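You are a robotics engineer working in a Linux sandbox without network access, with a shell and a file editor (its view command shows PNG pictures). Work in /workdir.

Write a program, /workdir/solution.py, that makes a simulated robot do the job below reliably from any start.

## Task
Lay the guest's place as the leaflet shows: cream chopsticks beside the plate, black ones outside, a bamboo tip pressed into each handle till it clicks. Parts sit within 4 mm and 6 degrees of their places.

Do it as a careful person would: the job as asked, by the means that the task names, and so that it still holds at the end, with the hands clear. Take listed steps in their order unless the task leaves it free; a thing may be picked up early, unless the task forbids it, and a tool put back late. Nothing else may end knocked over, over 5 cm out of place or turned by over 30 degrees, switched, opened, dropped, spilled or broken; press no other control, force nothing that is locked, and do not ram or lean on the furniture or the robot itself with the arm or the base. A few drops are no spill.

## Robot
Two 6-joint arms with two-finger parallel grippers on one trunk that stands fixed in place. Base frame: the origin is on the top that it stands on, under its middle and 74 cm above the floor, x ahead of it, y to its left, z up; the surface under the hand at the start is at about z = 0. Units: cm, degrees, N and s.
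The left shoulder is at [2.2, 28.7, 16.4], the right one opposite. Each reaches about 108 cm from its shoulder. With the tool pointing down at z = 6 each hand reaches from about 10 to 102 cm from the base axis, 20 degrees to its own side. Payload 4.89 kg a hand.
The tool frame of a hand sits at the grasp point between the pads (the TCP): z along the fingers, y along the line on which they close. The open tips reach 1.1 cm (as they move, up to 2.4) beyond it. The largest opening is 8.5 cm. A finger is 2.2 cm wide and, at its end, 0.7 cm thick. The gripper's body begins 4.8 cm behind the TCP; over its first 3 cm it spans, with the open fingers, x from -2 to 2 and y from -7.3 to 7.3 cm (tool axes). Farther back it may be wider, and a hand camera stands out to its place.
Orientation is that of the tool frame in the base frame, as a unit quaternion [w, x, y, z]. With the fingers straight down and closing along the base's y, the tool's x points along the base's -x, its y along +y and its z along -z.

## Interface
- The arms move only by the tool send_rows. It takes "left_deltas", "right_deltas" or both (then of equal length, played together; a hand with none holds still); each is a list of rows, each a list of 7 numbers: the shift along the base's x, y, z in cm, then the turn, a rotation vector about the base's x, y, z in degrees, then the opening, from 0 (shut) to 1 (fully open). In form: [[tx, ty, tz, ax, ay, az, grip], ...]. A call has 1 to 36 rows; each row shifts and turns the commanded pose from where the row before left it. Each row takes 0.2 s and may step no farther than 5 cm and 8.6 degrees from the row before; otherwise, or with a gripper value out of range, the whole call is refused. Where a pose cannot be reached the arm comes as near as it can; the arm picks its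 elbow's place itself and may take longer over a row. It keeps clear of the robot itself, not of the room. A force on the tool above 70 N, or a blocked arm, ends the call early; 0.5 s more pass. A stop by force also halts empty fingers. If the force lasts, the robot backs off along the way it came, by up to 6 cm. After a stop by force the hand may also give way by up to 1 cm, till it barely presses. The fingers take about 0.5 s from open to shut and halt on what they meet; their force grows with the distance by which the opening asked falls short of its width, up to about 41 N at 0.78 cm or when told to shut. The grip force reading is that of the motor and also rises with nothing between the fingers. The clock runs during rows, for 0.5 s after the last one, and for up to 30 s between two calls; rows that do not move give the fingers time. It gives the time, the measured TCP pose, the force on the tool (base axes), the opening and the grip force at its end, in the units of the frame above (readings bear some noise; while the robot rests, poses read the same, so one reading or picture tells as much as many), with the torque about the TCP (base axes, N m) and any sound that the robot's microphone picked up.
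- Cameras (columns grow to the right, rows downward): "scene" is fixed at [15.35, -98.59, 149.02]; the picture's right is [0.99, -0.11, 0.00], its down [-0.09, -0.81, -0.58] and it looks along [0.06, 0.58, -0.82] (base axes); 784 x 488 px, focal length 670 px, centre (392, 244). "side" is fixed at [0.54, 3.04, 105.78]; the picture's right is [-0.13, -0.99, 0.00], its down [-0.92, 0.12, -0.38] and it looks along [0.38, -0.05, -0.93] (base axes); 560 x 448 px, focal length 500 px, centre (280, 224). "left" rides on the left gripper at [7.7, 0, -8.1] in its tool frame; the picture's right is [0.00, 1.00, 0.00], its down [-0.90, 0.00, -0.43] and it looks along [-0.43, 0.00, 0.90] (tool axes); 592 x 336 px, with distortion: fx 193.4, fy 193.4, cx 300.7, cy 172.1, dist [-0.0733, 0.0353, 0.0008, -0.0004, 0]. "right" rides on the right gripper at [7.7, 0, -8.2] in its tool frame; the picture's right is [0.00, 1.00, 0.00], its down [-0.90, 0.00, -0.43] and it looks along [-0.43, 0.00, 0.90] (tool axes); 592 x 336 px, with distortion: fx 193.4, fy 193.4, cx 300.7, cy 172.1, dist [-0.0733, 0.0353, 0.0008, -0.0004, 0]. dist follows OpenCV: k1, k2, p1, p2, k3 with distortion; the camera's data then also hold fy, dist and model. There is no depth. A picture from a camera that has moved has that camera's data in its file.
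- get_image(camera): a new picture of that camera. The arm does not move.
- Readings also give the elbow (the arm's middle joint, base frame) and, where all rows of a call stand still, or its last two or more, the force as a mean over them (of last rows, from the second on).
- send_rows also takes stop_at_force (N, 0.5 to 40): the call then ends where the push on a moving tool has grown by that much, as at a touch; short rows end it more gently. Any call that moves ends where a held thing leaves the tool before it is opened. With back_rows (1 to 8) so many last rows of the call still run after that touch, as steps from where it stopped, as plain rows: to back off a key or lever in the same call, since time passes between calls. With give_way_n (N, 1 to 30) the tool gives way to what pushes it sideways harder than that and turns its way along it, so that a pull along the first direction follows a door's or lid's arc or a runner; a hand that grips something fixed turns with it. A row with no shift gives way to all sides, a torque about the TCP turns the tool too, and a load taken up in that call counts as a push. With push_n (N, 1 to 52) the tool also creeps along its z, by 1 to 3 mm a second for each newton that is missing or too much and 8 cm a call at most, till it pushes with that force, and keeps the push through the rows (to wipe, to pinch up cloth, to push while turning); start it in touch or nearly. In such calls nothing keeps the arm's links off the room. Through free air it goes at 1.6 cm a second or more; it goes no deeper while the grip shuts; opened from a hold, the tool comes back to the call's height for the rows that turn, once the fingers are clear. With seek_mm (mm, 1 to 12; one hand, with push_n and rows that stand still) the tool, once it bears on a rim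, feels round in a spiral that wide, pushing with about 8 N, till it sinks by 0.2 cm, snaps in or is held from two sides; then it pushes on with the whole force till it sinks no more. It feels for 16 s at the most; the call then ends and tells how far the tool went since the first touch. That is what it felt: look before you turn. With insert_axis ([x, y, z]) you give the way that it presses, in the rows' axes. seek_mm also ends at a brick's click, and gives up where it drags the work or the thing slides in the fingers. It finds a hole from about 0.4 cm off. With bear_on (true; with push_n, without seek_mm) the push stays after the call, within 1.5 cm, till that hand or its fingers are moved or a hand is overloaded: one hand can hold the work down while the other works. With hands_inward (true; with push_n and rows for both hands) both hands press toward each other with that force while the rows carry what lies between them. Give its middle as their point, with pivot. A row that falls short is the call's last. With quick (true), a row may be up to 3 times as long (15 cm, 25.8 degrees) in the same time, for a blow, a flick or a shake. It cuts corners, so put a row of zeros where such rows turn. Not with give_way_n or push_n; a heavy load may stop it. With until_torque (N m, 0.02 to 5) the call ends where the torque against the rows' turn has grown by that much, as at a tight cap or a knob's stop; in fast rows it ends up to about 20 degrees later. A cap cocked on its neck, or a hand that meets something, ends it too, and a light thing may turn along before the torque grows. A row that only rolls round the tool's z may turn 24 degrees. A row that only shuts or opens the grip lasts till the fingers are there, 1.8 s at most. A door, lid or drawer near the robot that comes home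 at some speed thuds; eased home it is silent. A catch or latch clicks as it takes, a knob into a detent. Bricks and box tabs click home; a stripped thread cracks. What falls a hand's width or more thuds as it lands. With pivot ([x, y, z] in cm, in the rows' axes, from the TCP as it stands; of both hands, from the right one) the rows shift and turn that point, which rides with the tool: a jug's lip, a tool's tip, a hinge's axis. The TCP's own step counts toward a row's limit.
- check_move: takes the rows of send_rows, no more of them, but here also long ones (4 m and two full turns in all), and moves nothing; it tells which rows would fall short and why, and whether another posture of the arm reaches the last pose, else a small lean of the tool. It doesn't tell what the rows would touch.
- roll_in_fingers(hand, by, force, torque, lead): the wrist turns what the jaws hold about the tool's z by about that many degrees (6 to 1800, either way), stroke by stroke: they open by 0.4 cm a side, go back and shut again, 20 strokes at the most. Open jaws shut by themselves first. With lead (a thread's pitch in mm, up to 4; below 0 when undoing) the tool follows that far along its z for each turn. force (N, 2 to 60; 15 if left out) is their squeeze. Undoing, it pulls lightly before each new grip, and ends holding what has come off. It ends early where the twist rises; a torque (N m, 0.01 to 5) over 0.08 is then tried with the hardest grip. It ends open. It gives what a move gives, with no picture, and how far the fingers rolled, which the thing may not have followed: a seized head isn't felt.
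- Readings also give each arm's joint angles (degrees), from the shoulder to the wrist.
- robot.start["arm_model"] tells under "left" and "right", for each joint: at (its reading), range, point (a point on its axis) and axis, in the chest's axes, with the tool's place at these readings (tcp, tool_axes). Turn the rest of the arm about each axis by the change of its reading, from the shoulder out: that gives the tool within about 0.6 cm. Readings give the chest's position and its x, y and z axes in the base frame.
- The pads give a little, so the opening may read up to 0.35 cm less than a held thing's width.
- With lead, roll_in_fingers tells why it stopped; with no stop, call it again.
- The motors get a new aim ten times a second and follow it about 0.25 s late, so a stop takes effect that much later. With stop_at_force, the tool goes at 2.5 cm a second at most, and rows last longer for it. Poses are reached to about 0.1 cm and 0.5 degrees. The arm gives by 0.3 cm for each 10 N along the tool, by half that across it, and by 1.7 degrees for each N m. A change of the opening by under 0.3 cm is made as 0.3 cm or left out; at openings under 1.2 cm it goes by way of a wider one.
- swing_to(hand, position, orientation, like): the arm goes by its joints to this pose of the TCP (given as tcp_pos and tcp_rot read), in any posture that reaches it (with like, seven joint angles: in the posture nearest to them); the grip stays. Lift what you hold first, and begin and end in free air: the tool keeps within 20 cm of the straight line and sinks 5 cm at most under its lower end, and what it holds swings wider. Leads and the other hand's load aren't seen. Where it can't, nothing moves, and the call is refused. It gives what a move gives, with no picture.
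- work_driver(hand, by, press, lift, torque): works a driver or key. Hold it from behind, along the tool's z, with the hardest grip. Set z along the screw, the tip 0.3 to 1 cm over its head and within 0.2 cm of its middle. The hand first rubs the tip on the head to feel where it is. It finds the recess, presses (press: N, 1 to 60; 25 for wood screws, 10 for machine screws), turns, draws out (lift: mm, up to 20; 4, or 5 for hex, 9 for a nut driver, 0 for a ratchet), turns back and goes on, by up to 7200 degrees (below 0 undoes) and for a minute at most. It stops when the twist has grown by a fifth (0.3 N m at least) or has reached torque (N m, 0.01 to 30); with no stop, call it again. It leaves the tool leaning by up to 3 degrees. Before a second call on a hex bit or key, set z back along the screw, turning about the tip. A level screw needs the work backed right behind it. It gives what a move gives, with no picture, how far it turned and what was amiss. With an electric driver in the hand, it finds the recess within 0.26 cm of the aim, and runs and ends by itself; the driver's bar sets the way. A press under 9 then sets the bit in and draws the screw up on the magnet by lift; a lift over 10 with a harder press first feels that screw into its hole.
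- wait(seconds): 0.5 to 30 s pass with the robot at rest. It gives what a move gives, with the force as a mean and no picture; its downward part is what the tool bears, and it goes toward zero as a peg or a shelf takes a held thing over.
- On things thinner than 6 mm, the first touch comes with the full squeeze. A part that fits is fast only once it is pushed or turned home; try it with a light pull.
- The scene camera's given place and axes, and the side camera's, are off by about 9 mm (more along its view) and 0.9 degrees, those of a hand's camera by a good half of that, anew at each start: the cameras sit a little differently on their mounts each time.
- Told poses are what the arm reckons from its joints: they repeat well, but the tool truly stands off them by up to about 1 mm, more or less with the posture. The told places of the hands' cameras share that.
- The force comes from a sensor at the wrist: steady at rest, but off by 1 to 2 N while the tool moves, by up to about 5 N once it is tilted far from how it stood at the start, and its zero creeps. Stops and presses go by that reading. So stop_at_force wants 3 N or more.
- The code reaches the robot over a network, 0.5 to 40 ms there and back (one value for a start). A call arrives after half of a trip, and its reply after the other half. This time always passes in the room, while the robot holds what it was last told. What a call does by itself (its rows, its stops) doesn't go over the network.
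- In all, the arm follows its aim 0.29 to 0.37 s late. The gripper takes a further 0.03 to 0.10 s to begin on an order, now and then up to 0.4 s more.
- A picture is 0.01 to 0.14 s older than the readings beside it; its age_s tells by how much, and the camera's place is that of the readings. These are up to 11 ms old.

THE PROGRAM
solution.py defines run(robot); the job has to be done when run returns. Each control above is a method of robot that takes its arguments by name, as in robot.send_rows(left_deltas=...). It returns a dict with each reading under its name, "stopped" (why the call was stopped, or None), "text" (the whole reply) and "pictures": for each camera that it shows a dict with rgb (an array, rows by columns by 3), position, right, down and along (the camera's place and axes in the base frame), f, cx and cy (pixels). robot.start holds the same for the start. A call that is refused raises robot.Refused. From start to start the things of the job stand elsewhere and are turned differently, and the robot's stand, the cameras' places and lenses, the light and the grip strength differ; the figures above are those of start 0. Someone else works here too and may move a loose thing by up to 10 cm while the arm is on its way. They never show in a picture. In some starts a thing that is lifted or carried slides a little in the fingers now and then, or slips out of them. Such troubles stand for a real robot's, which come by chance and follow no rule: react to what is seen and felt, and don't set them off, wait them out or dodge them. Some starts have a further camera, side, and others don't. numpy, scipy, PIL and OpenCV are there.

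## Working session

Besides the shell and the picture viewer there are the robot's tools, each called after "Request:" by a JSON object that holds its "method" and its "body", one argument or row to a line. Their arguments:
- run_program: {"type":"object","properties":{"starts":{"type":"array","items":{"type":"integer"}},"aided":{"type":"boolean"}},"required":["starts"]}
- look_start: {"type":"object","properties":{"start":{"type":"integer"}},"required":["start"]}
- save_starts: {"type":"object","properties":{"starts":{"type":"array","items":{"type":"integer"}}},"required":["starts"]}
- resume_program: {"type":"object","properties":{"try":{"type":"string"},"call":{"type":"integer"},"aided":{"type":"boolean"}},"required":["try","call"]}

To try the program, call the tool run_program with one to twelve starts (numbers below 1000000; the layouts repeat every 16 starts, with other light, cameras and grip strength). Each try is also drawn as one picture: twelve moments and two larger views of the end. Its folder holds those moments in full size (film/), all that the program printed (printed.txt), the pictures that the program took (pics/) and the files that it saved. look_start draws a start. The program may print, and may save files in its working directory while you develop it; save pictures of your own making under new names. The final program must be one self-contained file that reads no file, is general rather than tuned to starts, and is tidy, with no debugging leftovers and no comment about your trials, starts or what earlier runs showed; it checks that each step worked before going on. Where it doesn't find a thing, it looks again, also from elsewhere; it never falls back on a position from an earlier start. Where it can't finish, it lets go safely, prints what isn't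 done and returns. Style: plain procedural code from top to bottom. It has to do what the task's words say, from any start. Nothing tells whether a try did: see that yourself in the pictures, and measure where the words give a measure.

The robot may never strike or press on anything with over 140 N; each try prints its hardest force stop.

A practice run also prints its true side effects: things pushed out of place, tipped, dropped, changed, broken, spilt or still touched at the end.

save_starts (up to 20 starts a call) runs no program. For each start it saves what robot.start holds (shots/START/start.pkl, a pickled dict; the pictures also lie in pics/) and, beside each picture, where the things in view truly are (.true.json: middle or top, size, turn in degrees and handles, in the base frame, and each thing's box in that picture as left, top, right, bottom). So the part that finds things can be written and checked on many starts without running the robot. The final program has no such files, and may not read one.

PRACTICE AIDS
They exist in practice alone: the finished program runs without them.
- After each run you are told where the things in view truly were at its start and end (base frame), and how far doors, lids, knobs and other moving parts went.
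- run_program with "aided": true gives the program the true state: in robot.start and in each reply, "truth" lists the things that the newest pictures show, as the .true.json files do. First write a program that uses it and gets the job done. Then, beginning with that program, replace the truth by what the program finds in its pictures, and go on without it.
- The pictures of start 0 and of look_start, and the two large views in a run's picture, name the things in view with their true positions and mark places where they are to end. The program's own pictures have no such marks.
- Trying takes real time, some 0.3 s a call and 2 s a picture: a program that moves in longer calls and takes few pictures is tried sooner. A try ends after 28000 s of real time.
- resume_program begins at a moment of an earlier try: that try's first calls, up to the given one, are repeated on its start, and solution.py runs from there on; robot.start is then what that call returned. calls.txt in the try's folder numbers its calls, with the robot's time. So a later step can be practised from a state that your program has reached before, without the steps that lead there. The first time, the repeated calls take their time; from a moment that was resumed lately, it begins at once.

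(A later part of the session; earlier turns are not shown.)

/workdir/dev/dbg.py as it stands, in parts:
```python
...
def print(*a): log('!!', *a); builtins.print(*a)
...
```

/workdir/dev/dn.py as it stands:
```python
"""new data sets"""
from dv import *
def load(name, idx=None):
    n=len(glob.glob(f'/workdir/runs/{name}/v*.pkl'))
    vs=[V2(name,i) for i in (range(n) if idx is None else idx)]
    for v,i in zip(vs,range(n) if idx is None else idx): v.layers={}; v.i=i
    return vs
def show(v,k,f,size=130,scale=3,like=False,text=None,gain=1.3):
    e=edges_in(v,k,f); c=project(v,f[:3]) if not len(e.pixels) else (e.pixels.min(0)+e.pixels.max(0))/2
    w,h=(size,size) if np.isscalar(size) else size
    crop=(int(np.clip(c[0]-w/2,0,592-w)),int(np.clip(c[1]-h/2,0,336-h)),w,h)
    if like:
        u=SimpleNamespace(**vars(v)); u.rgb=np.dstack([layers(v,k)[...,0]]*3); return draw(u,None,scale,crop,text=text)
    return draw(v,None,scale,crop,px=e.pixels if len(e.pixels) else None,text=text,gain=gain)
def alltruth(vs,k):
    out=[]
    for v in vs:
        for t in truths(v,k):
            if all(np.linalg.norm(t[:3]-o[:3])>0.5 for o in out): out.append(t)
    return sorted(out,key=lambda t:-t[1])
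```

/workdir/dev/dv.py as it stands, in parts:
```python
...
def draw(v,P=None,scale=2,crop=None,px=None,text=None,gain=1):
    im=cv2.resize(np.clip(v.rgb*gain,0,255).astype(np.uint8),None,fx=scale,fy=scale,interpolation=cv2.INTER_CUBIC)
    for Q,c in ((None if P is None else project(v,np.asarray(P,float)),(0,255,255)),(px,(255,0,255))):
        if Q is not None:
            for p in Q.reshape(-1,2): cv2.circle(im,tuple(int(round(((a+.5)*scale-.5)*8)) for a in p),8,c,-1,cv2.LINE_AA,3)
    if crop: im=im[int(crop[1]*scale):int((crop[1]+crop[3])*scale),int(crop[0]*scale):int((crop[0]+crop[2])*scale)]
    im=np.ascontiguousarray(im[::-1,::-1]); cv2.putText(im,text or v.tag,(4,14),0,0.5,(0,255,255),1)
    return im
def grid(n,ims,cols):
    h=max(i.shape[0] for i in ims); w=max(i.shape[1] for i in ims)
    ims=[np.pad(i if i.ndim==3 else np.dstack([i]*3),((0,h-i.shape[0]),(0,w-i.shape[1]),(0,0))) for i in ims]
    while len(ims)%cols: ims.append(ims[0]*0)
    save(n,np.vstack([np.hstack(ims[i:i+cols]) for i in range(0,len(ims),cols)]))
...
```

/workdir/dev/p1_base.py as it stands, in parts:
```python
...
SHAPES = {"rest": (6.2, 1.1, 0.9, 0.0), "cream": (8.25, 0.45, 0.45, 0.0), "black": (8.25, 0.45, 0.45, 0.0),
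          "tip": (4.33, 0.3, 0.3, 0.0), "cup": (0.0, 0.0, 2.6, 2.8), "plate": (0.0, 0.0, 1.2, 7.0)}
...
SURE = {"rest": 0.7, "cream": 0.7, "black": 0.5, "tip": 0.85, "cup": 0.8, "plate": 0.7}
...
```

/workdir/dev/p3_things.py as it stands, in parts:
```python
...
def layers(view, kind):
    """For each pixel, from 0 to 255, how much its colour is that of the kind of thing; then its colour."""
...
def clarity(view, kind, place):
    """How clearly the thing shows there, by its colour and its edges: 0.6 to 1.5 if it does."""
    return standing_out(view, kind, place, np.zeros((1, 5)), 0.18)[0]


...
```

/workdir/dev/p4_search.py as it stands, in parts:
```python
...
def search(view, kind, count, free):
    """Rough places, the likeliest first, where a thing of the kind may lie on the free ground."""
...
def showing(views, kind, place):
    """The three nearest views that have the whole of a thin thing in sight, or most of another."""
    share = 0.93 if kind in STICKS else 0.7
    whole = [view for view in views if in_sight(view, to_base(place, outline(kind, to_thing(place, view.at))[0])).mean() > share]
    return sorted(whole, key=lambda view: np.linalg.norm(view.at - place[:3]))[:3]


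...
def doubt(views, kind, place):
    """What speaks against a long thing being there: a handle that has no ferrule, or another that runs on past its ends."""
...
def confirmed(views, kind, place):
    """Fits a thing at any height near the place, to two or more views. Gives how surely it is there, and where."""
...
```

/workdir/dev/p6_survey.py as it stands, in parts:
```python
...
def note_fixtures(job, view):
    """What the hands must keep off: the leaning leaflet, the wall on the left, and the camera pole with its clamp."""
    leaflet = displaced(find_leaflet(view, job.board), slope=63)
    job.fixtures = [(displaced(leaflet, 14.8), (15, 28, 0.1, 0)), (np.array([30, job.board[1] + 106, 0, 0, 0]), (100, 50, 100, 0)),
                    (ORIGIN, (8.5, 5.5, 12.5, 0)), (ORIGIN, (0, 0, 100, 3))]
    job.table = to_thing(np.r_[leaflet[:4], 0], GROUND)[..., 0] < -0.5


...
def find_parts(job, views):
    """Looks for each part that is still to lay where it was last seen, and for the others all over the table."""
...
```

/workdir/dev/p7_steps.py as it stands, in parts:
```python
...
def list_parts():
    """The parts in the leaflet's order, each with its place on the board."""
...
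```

```bash
cd /workdir/dev; cat > t51.py <<'E'
from dn import *
import dv
G=vars(dv)
def first_survey(name):
    n=len(glob.glob(f'/workdir/runs/{name}/v*.pkl')); out=[]
    for i in range(n):
        v=load(name,[i])[0]
        if v.by[0] in('take',): break
        out.append(v)
    return out
if __name__=='__main__':
  for name in sys.argv[1:]:
    vs=first_survey(name); sw=[v for v in vs if v.by[0]=='sweep'][:10]
    for v in sw: v.grey=[u for u in vs if u.hand==v.hand][-1].grey
    print(name,[v.i for v in sw],'grey',sw[0].grey,sw[-1].grey)
    for k in SHAPES:
        for t in alltruth(sw,k):
            near=showing(sw,k,t); s,f=confirmed(sw,k,t.copy())
            print(' ',k,t[:2],len(near),'score %.2f'%s,'/',SURE[k],'clar',np.array([clarity(v,k,f) for v in near]),'doubt %.2f'%doubt(sw,k,f),'err',(f-t)[:3])
E
python3 t51.py 035_start41 038_start5
```

```text
035_start41 [6, 7, 8, 9, 10, 15, 16, 17, 18, 19] grey [100.48  98.28  81.97] [102.42  98.31  82.31]
  rest [23.6 48.5] 2 score 1.05 / 0.7 clar [1.16 1.07] doubt 0.06 err [-0.06 -0.05 -0.06]
  cream [ 25.  -16.4] 2 score 1.11 / 0.7 clar [1.18 1.03] doubt 0.00 err [ 0.13 -0.04 -0.01]
  cream [ 24.8 -21.4] 2 score 1.26 / 0.7 clar [1.22 1.3 ] doubt 0.00 err [ 0.08 -0.    0.06]
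  black [ 24.5 -26.4] 2 score 0.70 / 0.5 clar [0.68 0.72] doubt 0.00 err [-0.02 -0.02  0.23]
  black [ 24.3 -31.4] 2 score 0.83 / 0.5 clar [0.72 0.94] doubt 0.00 err [-0.08  0.08  0.14]
  tip [ 40.1 -17.2] 3 score 1.17 / 0.85 clar [1.24 1.23 1.01] doubt 0.06 err [-0.02 -0.05  0.08]
  tip [ 39.9 -22.2] 3 score 1.17 / 0.85 clar [1.23 1.21 1.04] doubt 0.06 err [-0.11 -0.01  0.12]
  tip [ 39.6 -27.1] 3 score 1.23 / 0.85 clar [1.26 1.3  1.09] doubt 0.05 err [-0.04 -0.03  0.02]
  tip [ 39.4 -32.2] 3 score 1.18 / 0.85 clar [1.3  1.17 1.06] doubt 0.05 err [-0.12 -0.01  0.06]
  cup [27.2 37. ] 3 score 1.34 / 0.8 clar [1.39 1.28 0.74] doubt 0.00 err [-0.02  0.02 -0.05]
  plate [40.2 43.5] 3 score 1.33 / 0.7 clar [1.38 1.16 1.27] doubt 0.00 err [-0.08 -0.03  0.06]
038_start5 [6, 7, 8, 9, 10, 15, 16, 17, 18, 19] grey [99.96 92.98 75.44] [96.63 91.99 78.47]
  rest [20.5 37.2] 2 score 1.16 / 0.7 clar [1.17 1.22] doubt 0.03 err [-0.08 -0.03 -0.03]
  cream [ 27.2 -21. ] 3 score 1.37 / 0.7 clar [1.42 1.32 1.28] doubt 0.00 err [-0.09  0.08 -0.06]
  cream [ 27.2 -26. ] 2 score 1.38 / 0.7 clar [1.17 1.59] doubt 0.00 err [-0.15  0.11  0.16]
  black [ 27.2 -31. ] 3 score 0.97 / 0.5 clar [0.86 0.82 1.07] doubt 0.00 err [-0.13  0.12  0.03]
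  black [ 27.2 -36. ] 2 score 0.80 / 0.5 clar [0.95 0.65] doubt 0.00 err [-0.07  0.15  0.17]
  tip [ 42.3 -21. ] 3 score 1.30 / 0.85 clar [1.3  1.35 1.36] doubt 0.05 err [-0.15  0.03  0.04]
  tip [ 42.3 -26. ] 2 score 1.31 / 0.85 clar [1.36 1.36] doubt 0.05 err [-0.15  0.05  0.04]
  tip [ 42.3 -30.9] 3 score 1.32 / 0.85 clar [1.33 1.4  1.01] doubt 0.05 err [-0.09  0.02  0.01]
  tip [ 42.3 -36. ] 2 score 1.32 / 0.85 clar [1.33 1.4 ] doubt 0.05 err [-0.08  0.04  0.06]
  cup [25.9 26.5] 1 score 0.00 / 0.8 clar [1.22] doubt 0.00 err [0. 0. 0.]
  plate [37.6 34.9] 3 score 1.37 / 0.7 clar [1.32 1.42 1.18] doubt 0.00 err [-0.03 -0.02 -0.01]
```

```bash
cd /workdir/dev; cat > t52.py <<'E'
from t51 import *
name=sys.argv[1]
vs=first_survey(name); sw=[v for v in vs if v.by[0]=='sweep']
job=SimpleNamespace(parts=list_parts(),board=sw[-1].board,covered=set())
note_fixtures(job,[v for v in vs if v.by[0]=='find_board'][-1])
for n in (10,16,22,27,32):
    find_parts(job,sw[:n]); print(n,[p.name for p in job.parts if p.place is None])
    if all(p.place is not None for p in job.parts): break
T=alltruth(sw,'black'); ims=[]
for v in sw[5:10]:
    r=search(v,'black',6,job.table)
    print(v.i,[(p[[0,1,3]].round(1).tolist(),len(showing([v],'black',p))) for p in r])
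    u=SimpleNamespace(**vars(v)); u.rgb=np.dstack([layers(v,'black')[...,0]]*3)
    ims+=[draw(v,None,1,gain=1.3),draw(u,None,1)]
grid('t52',ims[2:8:2]+ims[3:8:2],3)
E
python3 t52.py 035_start41
```

```text
10 ['black handle 4']
16 ['black handle 4']
22 ['black handle 4']
27 ['black handle 4']
32 []
15 [([36.2, -10.8, 0.0], 1), ([36.0, -8.2, 0.0], 1), ([31.2, -26.5, 176.0], 1), ([47.5, 9.8, 92.0], 1), ([37.5, -20.2, 88.0], 1), ([3.0, 3.5, 160.0], 0)]
16 [([6.0, -27.8, 28.0], 0), ([0.0, -27.5, 0.0], 0), ([41.5, -11.8, 0.0], 1), ([8.0, -1.0, 140.0], 1), ([37.2, -25.5, 88.0], 1), ([4.5, -2.5, 104.0], 1)]
17 [([6.2, -37.5, 28.0], 0), ([23.2, -26.0, 176.0], 0), ([1.5, -37.8, 8.0], 0), ([9.2, -31.8, 64.0], 0), ([9.8, -4.0, 8.0], 0), ([8.5, -27.5, 124.0], 1)]
18 [([24.8, -31.2, 176.0], 1), ([14.8, -36.0, 84.0], 1), ([11.8, -41.2, 56.0], 0), ([8.2, -37.8, 124.0], 1), ([9.0, -31.2, 28.0], 1), ([0.2, -42.2, 116.0], 1)]
19 [([8.2, -31.2, 160.0], 1), ([16.5, -31.0, 176.0], 1), ([17.8, -26.2, 0.0], 1), ([26.0, -31.2, 0.0], 1), ([14.5, -43.0, 72.0], 1), ([36.0, -49.8, 0.0], 1)]
```

View /workdir/view/t52.png

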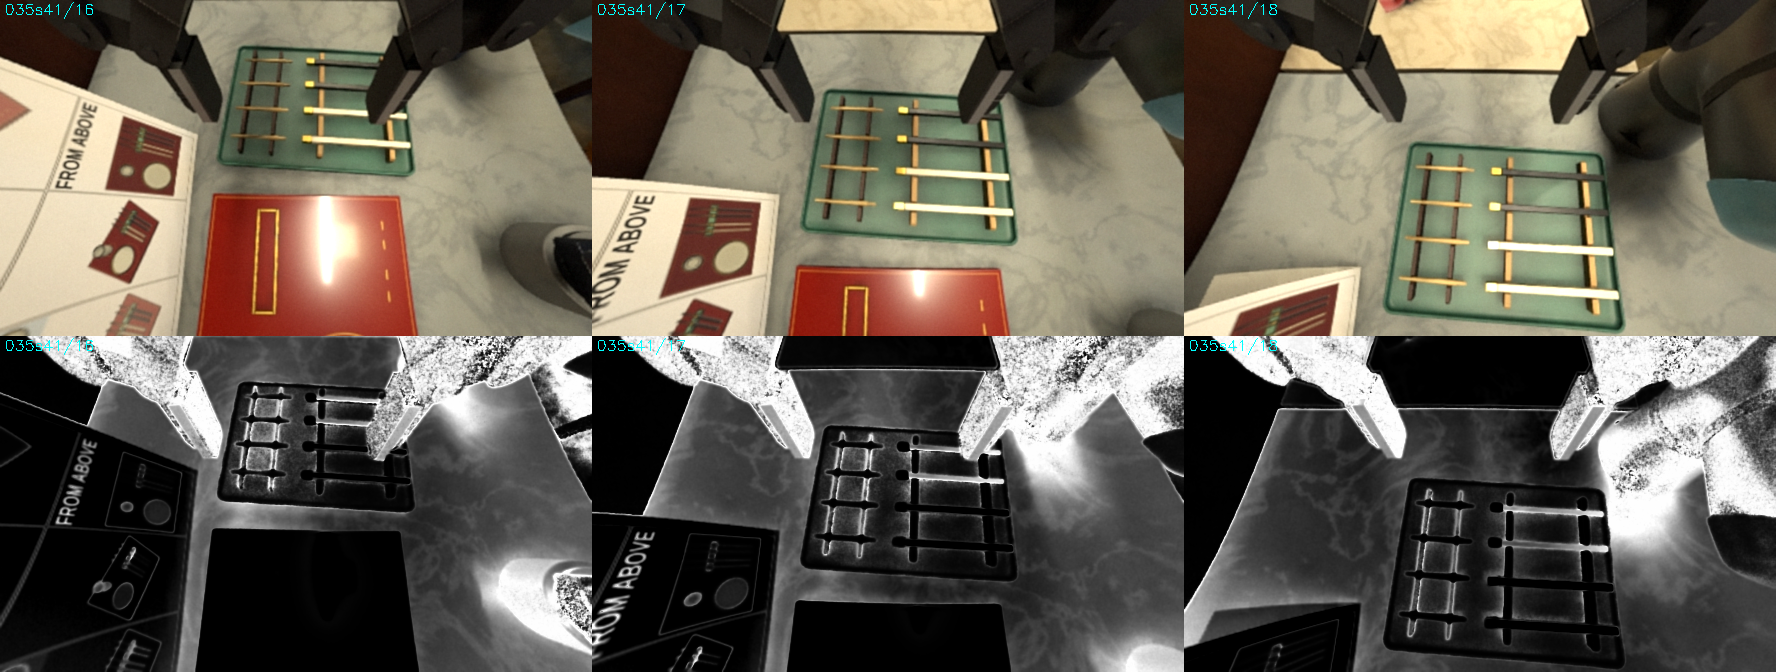

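```bash
cd /workdir/dev; wc -l p*.py; cat mk.sh; cat p4_search.py
```

```text
  294 p1_base.py
   94 p2_board.py
  128 p3_things.py
  134 p4_search.py
  219 p5_plan.py
  144 p6_survey.py
  278 p7_steps.py
   21 probe1.py
 1312 total
#!/bin/bash
cd /workdir/dev
case $1 in
 dbg) cat p[0-9]_*.py dbg.py > ../solution.py;;
 survey) cat p[0-9]_*.py dbg.py > ../solution.py; echo "STOP_AFTER_SURVEY = True" >> ../solution.py;;
 inj) cat p[0-9]_*.py dbg.py inj.py > ../solution.py;;
 final) cat p[0-9]_*.py > ../solution.py;;
esac
python3 -m pyflakes ../solution.py 2>/dev/null; python3 -c "import ast;ast.parse(open('/workdir/solution.py').read())"; wc -l ../solution.py


# ---------------------------------------------------------------- searching

def likeness_at(view, kind, points):
    return sample(layers(view, kind), project(view, points))[..., 0] / 255 * in_sight(view, points)


def outside(kind, place, points):
    """How far the points lie outside the thing's footprint, and whether they lie beyond one of its ends."""
    length, width, _, radius = SHAPES[kind]
    along, across = np.abs(np.moveaxis(to_thing(place, points), -1, 0)[:2])
    return np.hypot(np.maximum(along - length, 0), np.maximum(across - width, 0)) - radius, along > length


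def search(view, kind, count, free):
    """Rough places, the likeliest first, where a thing of the kind may lie on the free ground."""
    length, width, top, radius = SHAPES[kind]
    ground = likeness_at(view, kind, GROUND + (STORED[kind] + top) * UP).astype(np.float32)
    span = CELL * np.arange(-(cells := int((np.hypot(length, width) + radius + 1) / CELL)), cells + 1)
    patch = np.stack(np.meshgrid(span, span, [0.0], indexing="ij"), -1)[:, :, 0]
    best, yaws = np.zeros(ground.shape), np.zeros(ground.shape)
    for yaw in range(0, 180, 4) if length else (0,):
        gap, beyond = outside(kind, displaced(ORIGIN, yaw=yaw), patch)
        body, band = gap <= 0, ((gap > 0.1) & (gap < 0.7)) * (1 + beyond * length / (width + 1))
        score = cv2.filter2D(ground, -1, (body / body.sum() - band / band.sum()).astype(np.float32))
        yaws[score > best] = yaw
        best = np.maximum(best, score)
    best *= free & in_sight(view, GROUND)
    places = []
    while len(places) < count and best.max() > 0.12:
        cell = np.unravel_index(best.argmax(), best.shape)
        places.append(np.r_[GROUND[cell][:2], STORED[kind], yaws[cell], 0.0])
        best[outside(kind, places[-1], GROUND)[0] < 1.2] = 0
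    return places


def showing(views, kind, place):
    """The three nearest views that have the whole of a thin thing in sight, or most of another."""
    share = 0.93 if kind in STICKS else 0.7
    whole = [view for view in views if in_sight(view, to_base(place, outline(kind, to_thing(place, view.at))[0])).mean() > share]
    return sorted(whole, key=lambda view: np.linalg.norm(view.at - place[:3]))[:3]


def ferrule(views, kind, place):
    """How much yellower a handle looks where the place has its ferrule than just behind that."""
    patches = np.array([to_base(place, [(FERRULE + middle + x, y, 0.3) for x in np.linspace(-0.4, 0.4, 5) for y in np.linspace(-0.2, 0.2, 7)])
                        for middle in (-0.9, 0.7)])
    colours = [sample(layers(view, kind), project(view, patches)) + 8 for view in views if in_sight(view, patches).all()]
    return max((np.diff(np.log(colour[..., 2] / colour[..., 3]).mean(1))[0] for colour in colours), default=0.0)


def taper(view, place):
    """By how many pixels a tip narrows more towards its point than the place would have it."""
    edges = edges_in(view, "tip", place)
    offsets, trust = trace_edges(view, edges, 2.0)
    thick, thin = (trust * (np.abs(edges.along - middle) < 1.3) for middle in (-1.7, 2.6))
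    return offsets @ thick / (thick.sum() + 1) - offsets @ thin / (thin.sum() + 1)


def facing(views, kind, place):
    """Above zero if a handle or a tip points the way that the place has it, below zero if it lies the other way round."""
    ways = (place, turned_about(place))
    if kind == "tip":
        return sum(taper(view, ways[0]) - taper(view, ways[1]) for view in showing(views, kind, place))
    return ferrule(views, kind, ways[0]) - ferrule(views, kind, ways[1])


def doubt(views, kind, place):
    """What speaks against a long thing being there: a handle that has no ferrule, or another that runs on past its ends."""
    length, _, height, _ = SHAPES[kind]
    if kind in HANDLES:
        return 3 * max(0.4 - ferrule(views, kind, place), 0)
    beyond = np.array([to_base(place, [(end * (length + x), 0, height) for x in np.linspace(0.4, 2.0, 9)]) for end in (-1, 1)])
    return np.mean([likeness_at(view, kind, beyond).mean(1).max() for view in showing(views, kind, place)] or [1]) if length else 0.0


def confirmed(views, kind, place):
    """Fits a thing at any height near the place, to two or more views. Gives how surely it is there, and where."""
    near = showing(views, kind, place)
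    if len(near) < 2:
        return 0.0, place
    place = fit_thing(near, kind, place, (1.5, 1.2, 1.8, 4, 8 * (kind in STICKS)))
    if kind in STICKS and facing(views, kind, place) < 0:
        place = fit_thing(near, kind, turned_about(place), (1.0, 0.5, 0.8, 2, 4))
    return np.mean(sorted(clarity(view, kind, place) for view in near)[-2:]) - doubt(views, kind, place), place


def find_things(views, kind, count, free):
    """The places of up to that many things of the kind on the free ground."""
    rough, found = [], []
    for view in views:
        for place in search(view, kind, count + 4, free):
            if showing([view], kind, place):
                for start in (place, turned_about(place)) if kind in STICKS else (place,):
                    fit = match([view], kind, start, np.array([1.5, 0.6, 0, 4, 0]), 0.3)
                    rough.append((clarity(view, kind, fit) - doubt(views, kind, fit), fit))
    for score, place in sorted(rough, key=lambda entry: -entry[0])[:12 * count]:
        if score > 0.35 and all(outside(kind, known, place[None, :3])[0][0] > 1.0 for _, known in found):
            score, place = confirmed(views, kind, place)
            on_ground = free.flat[np.linalg.norm(GROUND - place[:3], axis=2).argmin()] and 0 < place[2] < STORED[kind] + 1.5
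            if score > SURE[kind] and on_ground and all(outside(kind, known, place[None, :3])[0][0] > 0.3 for _, known in found):
                found.append((score, place))
    return [place for _, place in sorted(found, key=lambda entry: -entry[0])[:count]]


def search_board(view, covered, yaws):
    """The rough place at which the board's gold lines best match the fine lines on red in the picture."""
    gold = view.rgb[..., 1] - view.rgb[..., 2]
    ridges = np.clip(cv2.GaussianBlur(gold, (0, 0), 0.8) - cv2.GaussianBlur(gold, (0, 0), 2.5), 0, 4)
    ridges *= ndimage.maximum_filter(layers(view, "board")[..., 0], 7) / 255
    ground = sample(ridges, project(view, GROUND + BOARD_TOP * UP)) * in_sight(view, GROUND + BOARD_TOP * UP)
    ground = cv2.GaussianBlur(ground, (0, 0), 1.5)
    matches = []
    for yaw in yaws:
        template = np.zeros((181, 181), np.float32)
        template[tuple(np.round(to_base(displaced(ORIGIN, yaw=yaw), gold_lines(covered)[0])[:, :2].T / CELL).astype(int) + 90)] = 1
        score = cv2.filter2D(ground, -1, template / template.sum(), borderType=cv2.BORDER_CONSTANT)
        matches.append((score.max(), *GROUND[np.unravel_index(score.argmax(), score.shape)][:2], BOARD_TOP, yaw, 0.0))
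    return np.array(max(matches)[1:])


def table_grey(views, board):
    """The colour of the table round the board."""
    ring = to_base(board, [(u, v, -BOARD_TOP) for u in range(-20, 21) for v in range(-17, 18) if abs(u) > 18 or abs(v) > 15])
    return np.median(np.vstack([sample(view.rgb, project(view, ring))[in_sight(view, ring)] for view in views]), 0)


def find_leaflet(view, board):
    """The leaflet's foot: the long edge behind the board at which the grey table turns to white paper."""
    line = np.outer(np.arange(-19, 19.1, 0.5), [0, 1, 0])
    feet = [np.array([x, board[1], 0, yaw, 0]) for x in np.arange(board[0] + 15, 70, CELL) for yaw in range(-8, 9)]
    near, far = (likeness_at(view, "cream", np.array([to_base(foot, line + [step, 0, 0]) for foot in feet])) for step in (-0.6, 0.6))
    return feet[np.median(far - near, 1).argmax()]
```

```bash
cd /workdir/dev; cat p1_base.py p6_survey.py; cat t52.py
```

```text
"""Lay a guest's place: chopstick rest, handles, bamboo tips, cup and plate, in the leaflet's order.

A hand pose is [x, y, z, yaw, tilt, lean] (cm, degrees). At zero angles the fingers point down, close
along y, and the camera sits behind them, looking towards +x. Tilt turns the hand about the line on
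which it closes (its top goes forward), lean turns it sideways.
The place of a thing is [x, y, z, yaw, slope]. Board points are (u, v, height), as the guest sees them.
"""
from contextlib import suppress
from itertools import islice
from types import SimpleNamespace

import cv2
import numpy as np
from scipy import ndimage
from scipy.optimize import least_squares
from scipy.spatial.transform import Rotation

HANDS = ("left", "right")
SIDE = {"left": 1, "right": -1}
HOME = {"left": np.array([34.0, 35, 35, 0, 0, 0]), "right": np.array([30.0, -62, 30, 0, 0, 0])}
UP = np.array([0.0, 0.0, 1.0])
CAMERA = np.array([7.7, 0.0, -8.15])
JAWS = 8.5
FINGER_REACH = 2.43
FINGER_HALF = 1.1

BOARD_TOP = 1.0
BORDER_HALF = (16.36, 13.385)
PLATE_SPOT, PLATE_RING = (-7.76, -4.79), 7.3
CUP_SPOT, CUP_RING = (-7.76, 8.18), 3.01
REST_SPOT, FRAME_HALF, FRAME_TOP = (8.2, 5.47), (6.415, 1.337), 0.285
LANES = (3.7, 6.3, 10.1, 12.7)
DASH_V, BUTT_V = -10.77, -10.5

ORIGIN = np.zeros(5)
STICK_SLOPE = 4.1
SEATED = 11.15
ENTERED = SEATED + 1.0
JOINING_HEIGHT = 2.15
TOLERANCE = 0.24
ROUNDS = 14
# Places for a hand's camera, sweep by sweep: ahead of the board's middle, out to the hand's side, height and yaw.
SWEEPS = ([(2, out, 30, 90) for out in (3, 13, 23, 33, 43)],
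          [(ahead, out, 30, 0) for out in (7, 21, 35) for ahead in (-3, 8)],
          [(7, out, 25, 90) for out in (8, 18, 28, 38, 48)])
HANDLES = ("cream", "black")
STICKS = (*HANDLES, "tip")

# Half length, half width, half height and the radius of the rounding.
SHAPES = {"rest": (6.2, 1.1, 0.9, 0.0), "cream": (8.25, 0.45, 0.45, 0.0), "black": (8.25, 0.45, 0.45, 0.0),
          "tip": (4.33, 0.3, 0.3, 0.0), "cup": (0.0, 0.0, 2.6, 2.8), "plate": (0.0, 0.0, 1.2, 7.0)}
# The height of a part's middle on its tray, the jaws' opening round it and their width when they hold it.
STORED = {"rest": 1.4, "cream": 2.2, "black": 2.2, "tip": 2.0, "cup": 3.1, "plate": 1.7}
OPENING = {"rest": 3.2, "cream": 1.45, "black": 1.45, "tip": 1.35, "cup": 8.5, "plate": 1.6}
GRIPPED = {"rest": 2.2, "cream": 0.9, "black": 0.9, "tip": 0.55, "cup": 5.5, "plate": 0.5}
# The evidence from which on a thing counts as found.
SURE = {"rest": 0.7, "cream": 0.7, "black": 0.5, "tip": 0.85, "cup": 0.8, "plate": 0.7}
RIMS = {"cup": (2.83, 2.49), "plate": (7.0,)}
# How far below its top a thing's rounded edges show.
ROUNDING = {"rest": 0.12, "cream": 0.13, "black": 0.13, "tip": 0.0, "cup": 0.07, "plate": 0.33}
FERRULE = 6.85
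# Where a handle's colour is seen to end at its ferrule (along, height), and how many points stand for that edge.
FERRULE_EDGES = {"cream": (6.79, 0.57, 14), "black": (6.87, 0.37, 4)}
TIP_RADII = ((-3.12, -3.08, 4.3), (0.215, 0.29, 0.16))
NOTCH_EDGES = (1.11, 2.69, 3.71, 5.29)
REST_PROFILE = ((0.3, 0.9), (0.8, 0.9), (1.9, 0.1), (3.0, 0.9), (3.4, 0.9), (4.5, 0.1), (5.6, 0.9))

# Colours, as logarithms against the table's grey: red and blue over green, their spread, and the
# brightness at which a likeness begins and at which it is full.
COLOURS = {"rest": (-0.19, -0.09, 0.15, -1.4, -0.6), "cream": (0.05, -0.08, 0.17, -0.5, 0.5),
           "black": (0.0, 0.0, 0.14, 0.5, -0.7), "tip": (0.14, -0.33, 0.2, -0.9, -0.1),
           "cup": (0.03, -0.09, 0.17, -0.9, 0.3), "plate": (0.03, -0.09, 0.17, -0.9, 0.3),
           "board": (1.4, -0.1, 0.8, -3.0, -2.5)}

# What a fit to the gold lines may change of the board's place (5 numbers) and the camera's mount (6).
FREE_BOARD = np.eye(11)[[0, 1, 3]]
FREE_BOTH = np.vstack([FREE_BOARD, np.eye(11)[5:]])
FREE_CAMERA = 0.1 * np.eye(11)[5:]
PROFILE = np.arange(-18, 18.01, 0.25)
CELL = 0.25
GROUND = np.stack(np.meshgrid(np.arange(0, 72, CELL), np.arange(-66, 66, CELL), [0.0], indexing="ij"), -1)[:, :, 0]


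class Setback(Exception):
    """Something is not as expected: the hands let go and the table is looked over again."""


# ---------------------------------------------------------------- geometry

def wrap(angle, period=360.0):
    return (angle + period / 2) % period - period / 2


def heading(yaw, slope=0.0):
    yaw, slope = np.radians([yaw, slope])
    return np.array([np.cos(yaw) * np.cos(slope), np.sin(yaw) * np.cos(slope), np.sin(slope)])


def bearing(vector):
    return np.degrees(np.arctan2(vector[1], vector[0]))


def thing_axes(place):
    """Columns: along the thing, to its left, up."""
    along, left = heading(place[3], place[4]), heading(place[3] + 90)
    return np.column_stack([along, left, np.cross(along, left)])


def to_base(place, points):
    return np.asarray(points, float) @ thing_axes(place).T + place[:3]


def to_thing(place, points):
    return (np.asarray(points, float) - place[:3]) @ thing_axes(place)


def tool_axes(pose):
    return Rotation.from_euler("ZYX", pose[3:], degrees=True).as_matrix() * [-1, 1, -1]


def pose_of(position, axes):
    return np.r_[position, Rotation.from_matrix(axes * [-1, 1, -1]).as_euler("ZYX", degrees=True)]


def carried(pose, start, end):
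    """The hand pose that brings a thing, held at that pose, from one place to another."""
    return pose_of(to_base(end, to_thing(start, pose[:3])), thing_axes(end) @ thing_axes(start).T @ tool_axes(pose))


def riding(place, start, end):
    """Where a held thing is once the hand has gone from one pose to another."""
    turn = tool_axes(end) @ tool_axes(start).T
    along = turn @ thing_axes(place)[:, 0]
    return np.r_[end[:3] + turn @ (place[:3] - start[:3]), bearing(along), np.degrees(np.arcsin(along[2]))]


def moved(pose, shift):
    return np.r_[pose[:3] + shift, pose[3:]]


def backed(pose, distance):
    return moved(pose, -distance * tool_axes(pose)[:, 2])


def displaced(place, along=0.0, left=0.0, up=0.0, yaw=0.0, slope=0.0):
    return np.r_[to_base(place, [along, left, up]), place[3] + yaw, place[4] + slope]


def turned_about(place):
    return np.r_[place[:3], place[3] + 180, -place[4]]


def camera_pose(point, yaw, tilt):
    """The pose that has the hand's camera at the point."""
    pose = np.r_[point, yaw, tilt, 0.0]
    return moved(pose, -tool_axes(pose) @ CAMERA)


# ---------------------------------------------------------------- motion

def reading(job, hand, name):
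    return np.array(job.reply[f"{hand}_{name}"], float)


def measured_pose(job, hand):
    w, x, y, z = reading(job, hand, "tcp_rot")
    return unwound(hand, pose_of(reading(job, hand, "tcp_pos"), Rotation.from_quat([x, y, z, w]).as_matrix()))


def shoulder(hand):
    return np.array([6.0, 42.0 * SIDE[hand], 16.4])


def arm_heading(hand, pose):
    """The direction in which the arm stretches from its base for this pose."""
    wrist = backed(pose, 24.2)[:3] - shoulder(hand)
    return bearing(wrist) + SIDE[hand] * np.degrees(np.arcsin(min(1.0, 13.4 / np.hypot(*wrist[:2]))))


def wrist_joints(hand, pose):
    """The arm's last three joints, from the hand inwards."""
    sideways = heading(arm_heading(hand, pose) + 90)
    link = np.cross(tool_axes(pose)[:, 2], sideways)
    return np.cumsum([backed(pose, 24.2)[:3], -10.0 * link / np.linalg.norm(link), 12.7 * SIDE[hand] * sideways], 0)


def unwound(hand, pose):
    """The same pose, with the yaw that the last joint reaches without passing its stop."""
    middle = arm_heading(hand, pose)
    return np.r_[pose[:3], middle + wrap(pose[3] - middle), pose[4:]]


def rows_through(start, poses, grip, step, turn):
    rows = []
    for pose in poses:
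        change = pose - start
        count = max(1, int(np.ceil(max(np.linalg.norm(change[:3]) / step, np.linalg.norm(change[3:]) / turn))))
        for k in range(count):
            before, after = (tool_axes(start + change * j / count) for j in (k, k + 1))
            rows.append([*change[:3] / count, *Rotation.from_matrix(after @ before.T).as_rotvec(degrees=True), grip])
        start = pose
    return [[float(value) for value in row] for row in rows]


def send(job, hand, rows, **options):
    """Plays the rows. True if they were cut short."""
    try:
        job.reply = job.robot.send_rows(**{f"{hand}_deltas": rows}, **options)
    except job.robot.Refused as refusal:
        raise Setback(f"a move of the {hand} hand was refused") from refusal
    job.heard_click |= "snap" in job.reply["text"] or "click" in job.reply["text"]
    if job.reply["stopped"]:
        job.aim = {each: measured_pose(job, each) for each in HANDS}
    return bool(job.reply["stopped"])


def go(job, hand, *poses, step=4.0, turn=7.0, **options):
    """Moves through the poses in free air."""
    poses = [unwound(hand, pose) for pose in poses]
    rows = rows_through(job.aim[hand], poses, job.grip[hand], step, turn)
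    stopped = any(send(job, hand, rows[k:k + 36], **options) for k in range(0, len(rows), 36))
    job.aim[hand] = measured_pose(job, hand)
    miss = job.aim[hand] - poses[-1]
    if stopped or np.linalg.norm(miss[:3]) > 0.7 or np.abs(miss[3:]).max() > 3:
        raise Setback(f"the {hand} hand was held up on its way")
    job.aim[hand] = poses[-1] + miss / 2


def feel(job, hand, shift, force, step=0.1):
    """Shifts the hand slowly, till the push on it has grown by the force. True at such a touch."""
    rows = rows_through(job.aim[hand], [moved(job.aim[hand], shift)], job.grip[hand], max(step, np.linalg.norm(shift) / 35), 1)
    touched = send(job, hand, rows, stop_at_force=force)
    job.aim[hand] = measured_pose(job, hand)
    return touched


def set_jaws(job, hand, width):
    if job.grip[hand] != width / JAWS:
        job.grip[hand] = width / JAWS
        send(job, hand, [[0.0] * 6 + [job.grip[hand]]])


def reachable(job, *legs):
    """Whether the arms can follow these legs (each a hand and its path) one after the other, and keep clear of each other."""
    at, rows = dict(job.aim), {hand: [] for hand, _ in legs}
    for mover, path in legs:
        path = [unwound(mover, pose) for pose in path]
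        steps = rows_through(at[mover], path, job.grip[mover], 100.0, 60.0)
        at[mover] = path[-1]
        for hand in rows:
            rows[hand] += steps if hand == mover else [[0.0] * 6 + [job.grip[hand]]] * len(steps)
    try:
        return "every row is in reach" in job.robot.check_move(**{f"{hand}_deltas": rows[hand] for hand in rows})["text"]
    except job.robot.Refused:
        return False


# ---------------------------------------------------------------- cameras

def look(job, hand):
    """A picture from the hand's camera, placed by the hand's own pose so that the two agree."""
    job.reply = {**job.reply, **job.robot.get_image(camera=hand)}
    picture, pose = job.reply["pictures"][hand], measured_pose(job, hand)
    view = SimpleNamespace(hand=hand, rgb=picture["rgb"].astype(np.float32), grey=job.grey[hand], layers={}, tcp=pose[:3],
                           told_at=pose[:3] + tool_axes(pose) @ CAMERA, jaws=float(reading(job, hand, "width")),
                           told_axes=Rotation.from_matrix([picture["right"], picture["down"], picture["along"]]).as_matrix(),
                           focal=np.array([picture["f"], picture.get("fy", picture["f"])]),
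                           centre=np.array([picture["cx"], picture["cy"]]), dist=picture.get("dist", np.zeros(5)),
                           screen=hand_balls(other(hand), job.aim[other(hand)], reading(job, other(hand), "width")))
    return mounted(view, job.mount[hand])


def mounted(view, mount):
    """The view, corrected for how the camera sits on its mount (shift and turn in its own axes)."""
    view.at = view.told_at + mount[:3] @ view.told_axes
    view.axes = Rotation.from_rotvec(mount[3:], degrees=True).as_matrix() @ view.told_axes
    return view


def project(view, points):
    local = (points - view.at) @ view.axes.T
    depth = np.maximum(local[..., 2], 0.1)
    x, y = np.clip(local[..., 0] / depth, -2.2, 2.2), np.clip(local[..., 1] / depth, -2.2, 2.2)
    k1, k2, p1, p2, k3 = view.dist
    r2 = x * x + y * y
    radial = 1 + r2 * (k1 + r2 * (k2 + r2 * k3))
    bent = [x * radial + 2 * p1 * x * y + p2 * (r2 + 2 * x * x), y * radial + p1 * (r2 + 2 * y * y) + 2 * p2 * x * y]
    return np.stack(bent, -1) * view.focal + view.centre


def sample(image, pixels):
    flat = pixels.reshape(len(pixels), -1, 2).astype(np.float32)
    values = cv2.remap(image, flat, None, cv2.INTER_LINEAR, borderMode=cv2.BORDER_REPLICATE)
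    return values.reshape(pixels.shape[:-1] + image.shape[2:]).astype(np.float32)


# ---------------------------------------------------------------- looking the table over

def sight(views, kind, place, slack):
    """The place of a part that should be about there."""
    place = fit_thing(views, kind, place, slack)
    if max(clarity(view, kind, place) for view in views) < 0.5:
        raise Setback(f"no {kind} part is where one was expected")
    return place


def sight_board(job, view):
    board, _, count = fit_board([view], job.board, job.mount[view.hand], job.covered, FREE_BOARD)
    if count < 25 or np.hypot(*(board - job.board)[:2]) > 1.0:
        raise Setback("the board has moved")
    job.board = board


def error(job, part, place):
    """How far a part at this place is from where it belongs; a turn counts by how far it shifts the ends."""
    goal = target(job, part.goal)
    turn = wrap(place[3] - goal[3], 180 if part.kind == "rest" else 360)
    return max(np.hypot(*(place - goal)[:2]), abs(np.radians(turn)) * SHAPES[part.kind][0] / 2)


def inspect(job, hand, part, tolerance):
    """Looks down on a part that has been laid. True if it is in its place; a second view settles any doubt."""
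    yaws = job.board[3] + part.goal[3] + np.arange(0, 360, 90 if part.kind in RIMS else 180)
    yaws, views = sorted(yaws, key=lambda yaw: heading(yaw) @ (part.place - job.board)[:3]), []
    tolerance += 0.12 * (part.kind == "rest")  # its frame holds it more exactly than it can be seen
    for behind, turns in ((2, yaws), (4, yaws[1:] + yaws[:1])):
        views.append(look_from(job, hand, [camera_pose(part.place[:3] + 21 * UP - behind * heading(yaw), yaw, tilt)
                                           for yaw in turns for tilt in (15, 0)]))
        sight_board(job, views[-1])
        for view in views[:-1]:
            fit_board([view], job.board, job.mount[hand], job.covered, FREE_CAMERA)
        part.place = sight(views, part.kind, part.place, (2.5, 1.0, 0, 5, 0))
        for tip in whole(part)[1:]:
            tip.place = displaced(part.place, SEATED)
        if error(job, part, part.place) < tolerance:
            return True
    return False


def find_board(job, hand):
    """Finds the board from high up. Its gold lines tell which side is the guest's; once parts cover them, it is
    taken not to have turned about."""
    yaws = job.board[3] + np.arange(-44, 45, 2) if job.covered else np.arange(-180, 180, 2)
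    for x, y, yaw in ((30, 0, 0), (28, 10, -30), (28, -10, 30)):
        view = look_from(job, hand, [camera_pose([x, y, 46], yaw, tilt) for tilt in (8, 0)])
        board, mount = search_board(view, job.covered, yaws), job.mount[hand]
        board, _, count = fit_board([view], board, mount, job.covered, FREE_BOARD if mount.any() else FREE_BOTH, (5, 3, 1.5))
        if count > 0.35 * len(gold_lines(job.covered)[0]):
            job.board = board
            return view
    raise Setback("the board is not to be seen")


def calibrate(job, hand):
    """Turns and shifts the hand above the board, which shows just how the camera sits on it."""
    views = [look_from(job, hand, [np.r_[job.board[0], job.board[1] + out * SIDE[hand], 15, yaw * SIDE[hand], 0, 0]])
             for out, yaw in ((0, -90), (-11, 0), (11, 0), (0, 90))]
    board, mount, count = fit_board(views, job.board, np.zeros(6), (), FREE_BOTH, (12, 8, 5, 3, 1.5))
    if count < 350:
        raise Setback(f"the {hand} camera does not see the board's lines")
    job.board, job.mount[hand], job.grey[hand] = board, mount, table_grey(views, board)


def note_fixtures(job, view):
    """What the hands must keep off: the leaning leaflet, the wall on the left, and the camera pole with its clamp."""
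    leaflet = displaced(find_leaflet(view, job.board), slope=63)
    job.fixtures = [(displaced(leaflet, 14.8), (15, 28, 0.1, 0)), (np.array([30, job.board[1] + 106, 0, 0, 0]), (100, 50, 100, 0)),
                    (ORIGIN, (8.5, 5.5, 12.5, 0)), (ORIGIN, (0, 0, 100, 3))]
    job.table = to_thing(np.r_[leaflet[:4], 0], GROUND)[..., 0] < -0.5


def settled(job, part, place):
    """The place, at the exact height and slope of the part's tray or of its place on the board if it is near those."""
    goal = target(job, part.goal)
    for height, slope in ([(goal[2], goal[4])] if error(job, part, place) < 1.0 else []) + [(STORED[part.kind], 0.0)]:
        if abs(place[2] - height) < (0.55 if part.kind in STICKS else 0.25) and abs(place[4] - slope) < 4.5:
            return np.r_[place[:2], height, place[3], slope]
    return place


def find_parts(job, views):
    """Looks for each part that is still to lay where it was last seen, and for the others all over the table."""
    loose = [part for part in job.parts if not (part.done or part.clicked)]
    for part in loose:
        if part.place is not None:
            score, place = confirmed(views, part.kind, part.place)
            part.place = settled(job, part, place) if score > SURE[part.kind] else None
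    for kind in ("plate", "cup", "rest", *STICKS):
        for part in job.parts:
            if part.clicked:
                part.place = None if part.mate.place is None else displaced(part.mate.place, SEATED)
        missing = [part for part in loose if part.kind == kind and part.place is None]
        taken = [outside(part.kind, part.place, GROUND)[0] > 0.6 for part in job.parts
                 if part.kind in (kind, "plate", "cup") and part.place is not None]
        taken += [outside("rest", target(job, job.parts[0].goal), GROUND)[0] > 1.0] if kind == "tip" else []
        places = find_things(views, kind, len(missing), np.all([job.table, *taken], 0)) if missing else []
        for part, place in zip(missing, sorted(places, key=lambda place: np.hypot(*(place - job.board)[:2]))):
            part.place = settled(job, part, place)


def sweep(job, hand, vantages):
    """Views from those of the places that the hand can get to."""
    park(job, other(hand))
    if not job.mount[hand].any():
        calibrate(job, hand)
    views = []
    for ahead, out, height, yaw in vantages:
        point = np.array([job.board[0] + ahead, job.board[1] + out * SIDE[hand], height])
        with suppress(Setback):
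            views.append(look_from(job, hand, [camera_pose(point, yaw * SIDE[hand] + turn, 8) for turn in (0, 180)]))
    return views


def survey(job):
    """Finds the board, checks the parts that have been laid, and finds the others, from further places if need be."""
    park(job, "right")
    if not job.mount["left"].any():
        find_board(job, "left")
        calibrate(job, "left")
    overview = find_board(job, "left")
    if not job.fixtures:
        note_fixtures(job, overview)
    for part in job.parts:
        if part.kind == "tip":
            part.done = part.clicked and part.mate.done
        elif part.done:
            part.done, part.place = False, target(job, part.goal)
            with suppress(Setback):
                part.done = inspect(job, "left", part, TOLERANCE)
    if all(part.done for part in job.parts):
        return
    views, job.close_ups = job.close_ups + sweep(job, "left", SWEEPS[0]), []
    for hand, vantages in zip(("right", "left", "right", "left", "right"), (SWEEPS[0], SWEEPS[1], SWEEPS[1], SWEEPS[2], SWEEPS[2])):
        views += sweep(job, hand, vantages)
        find_parts(job, views)
        if all(part.place is not None for part in job.parts):
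            return
    raise Setback("not found: " + ", ".join(part.name for part in job.parts if part.place is None))
from t51 import *
name=sys.argv[1]
vs=first_survey(name); sw=[v for v in vs if v.by[0]=='sweep']
job=SimpleNamespace(parts=list_parts(),board=sw[-1].board,covered=set())
note_fixtures(job,[v for v in vs if v.by[0]=='find_board'][-1])
for n in (10,16,22,27,32):
    find_parts(job,sw[:n]); print(n,[p.name for p in job.parts if p.place is None])
    if all(p.place is not None for p in job.parts): break
T=alltruth(sw,'black'); ims=[]
for v in sw[5:10]:
    r=search(v,'black',6,job.table)
    print(v.i,[(p[[0,1,3]].round(1).tolist(),len(showing([v],'black',p))) for p in r])
    u=SimpleNamespace(**vars(v)); u.rgb=np.dstack([layers(v,'black')[...,0]]*3)
    ims+=[draw(v,None,1,gain=1.3),draw(u,None,1)]
grid('t52',ims[2:8:2]+ims[3:8:2],3)
```

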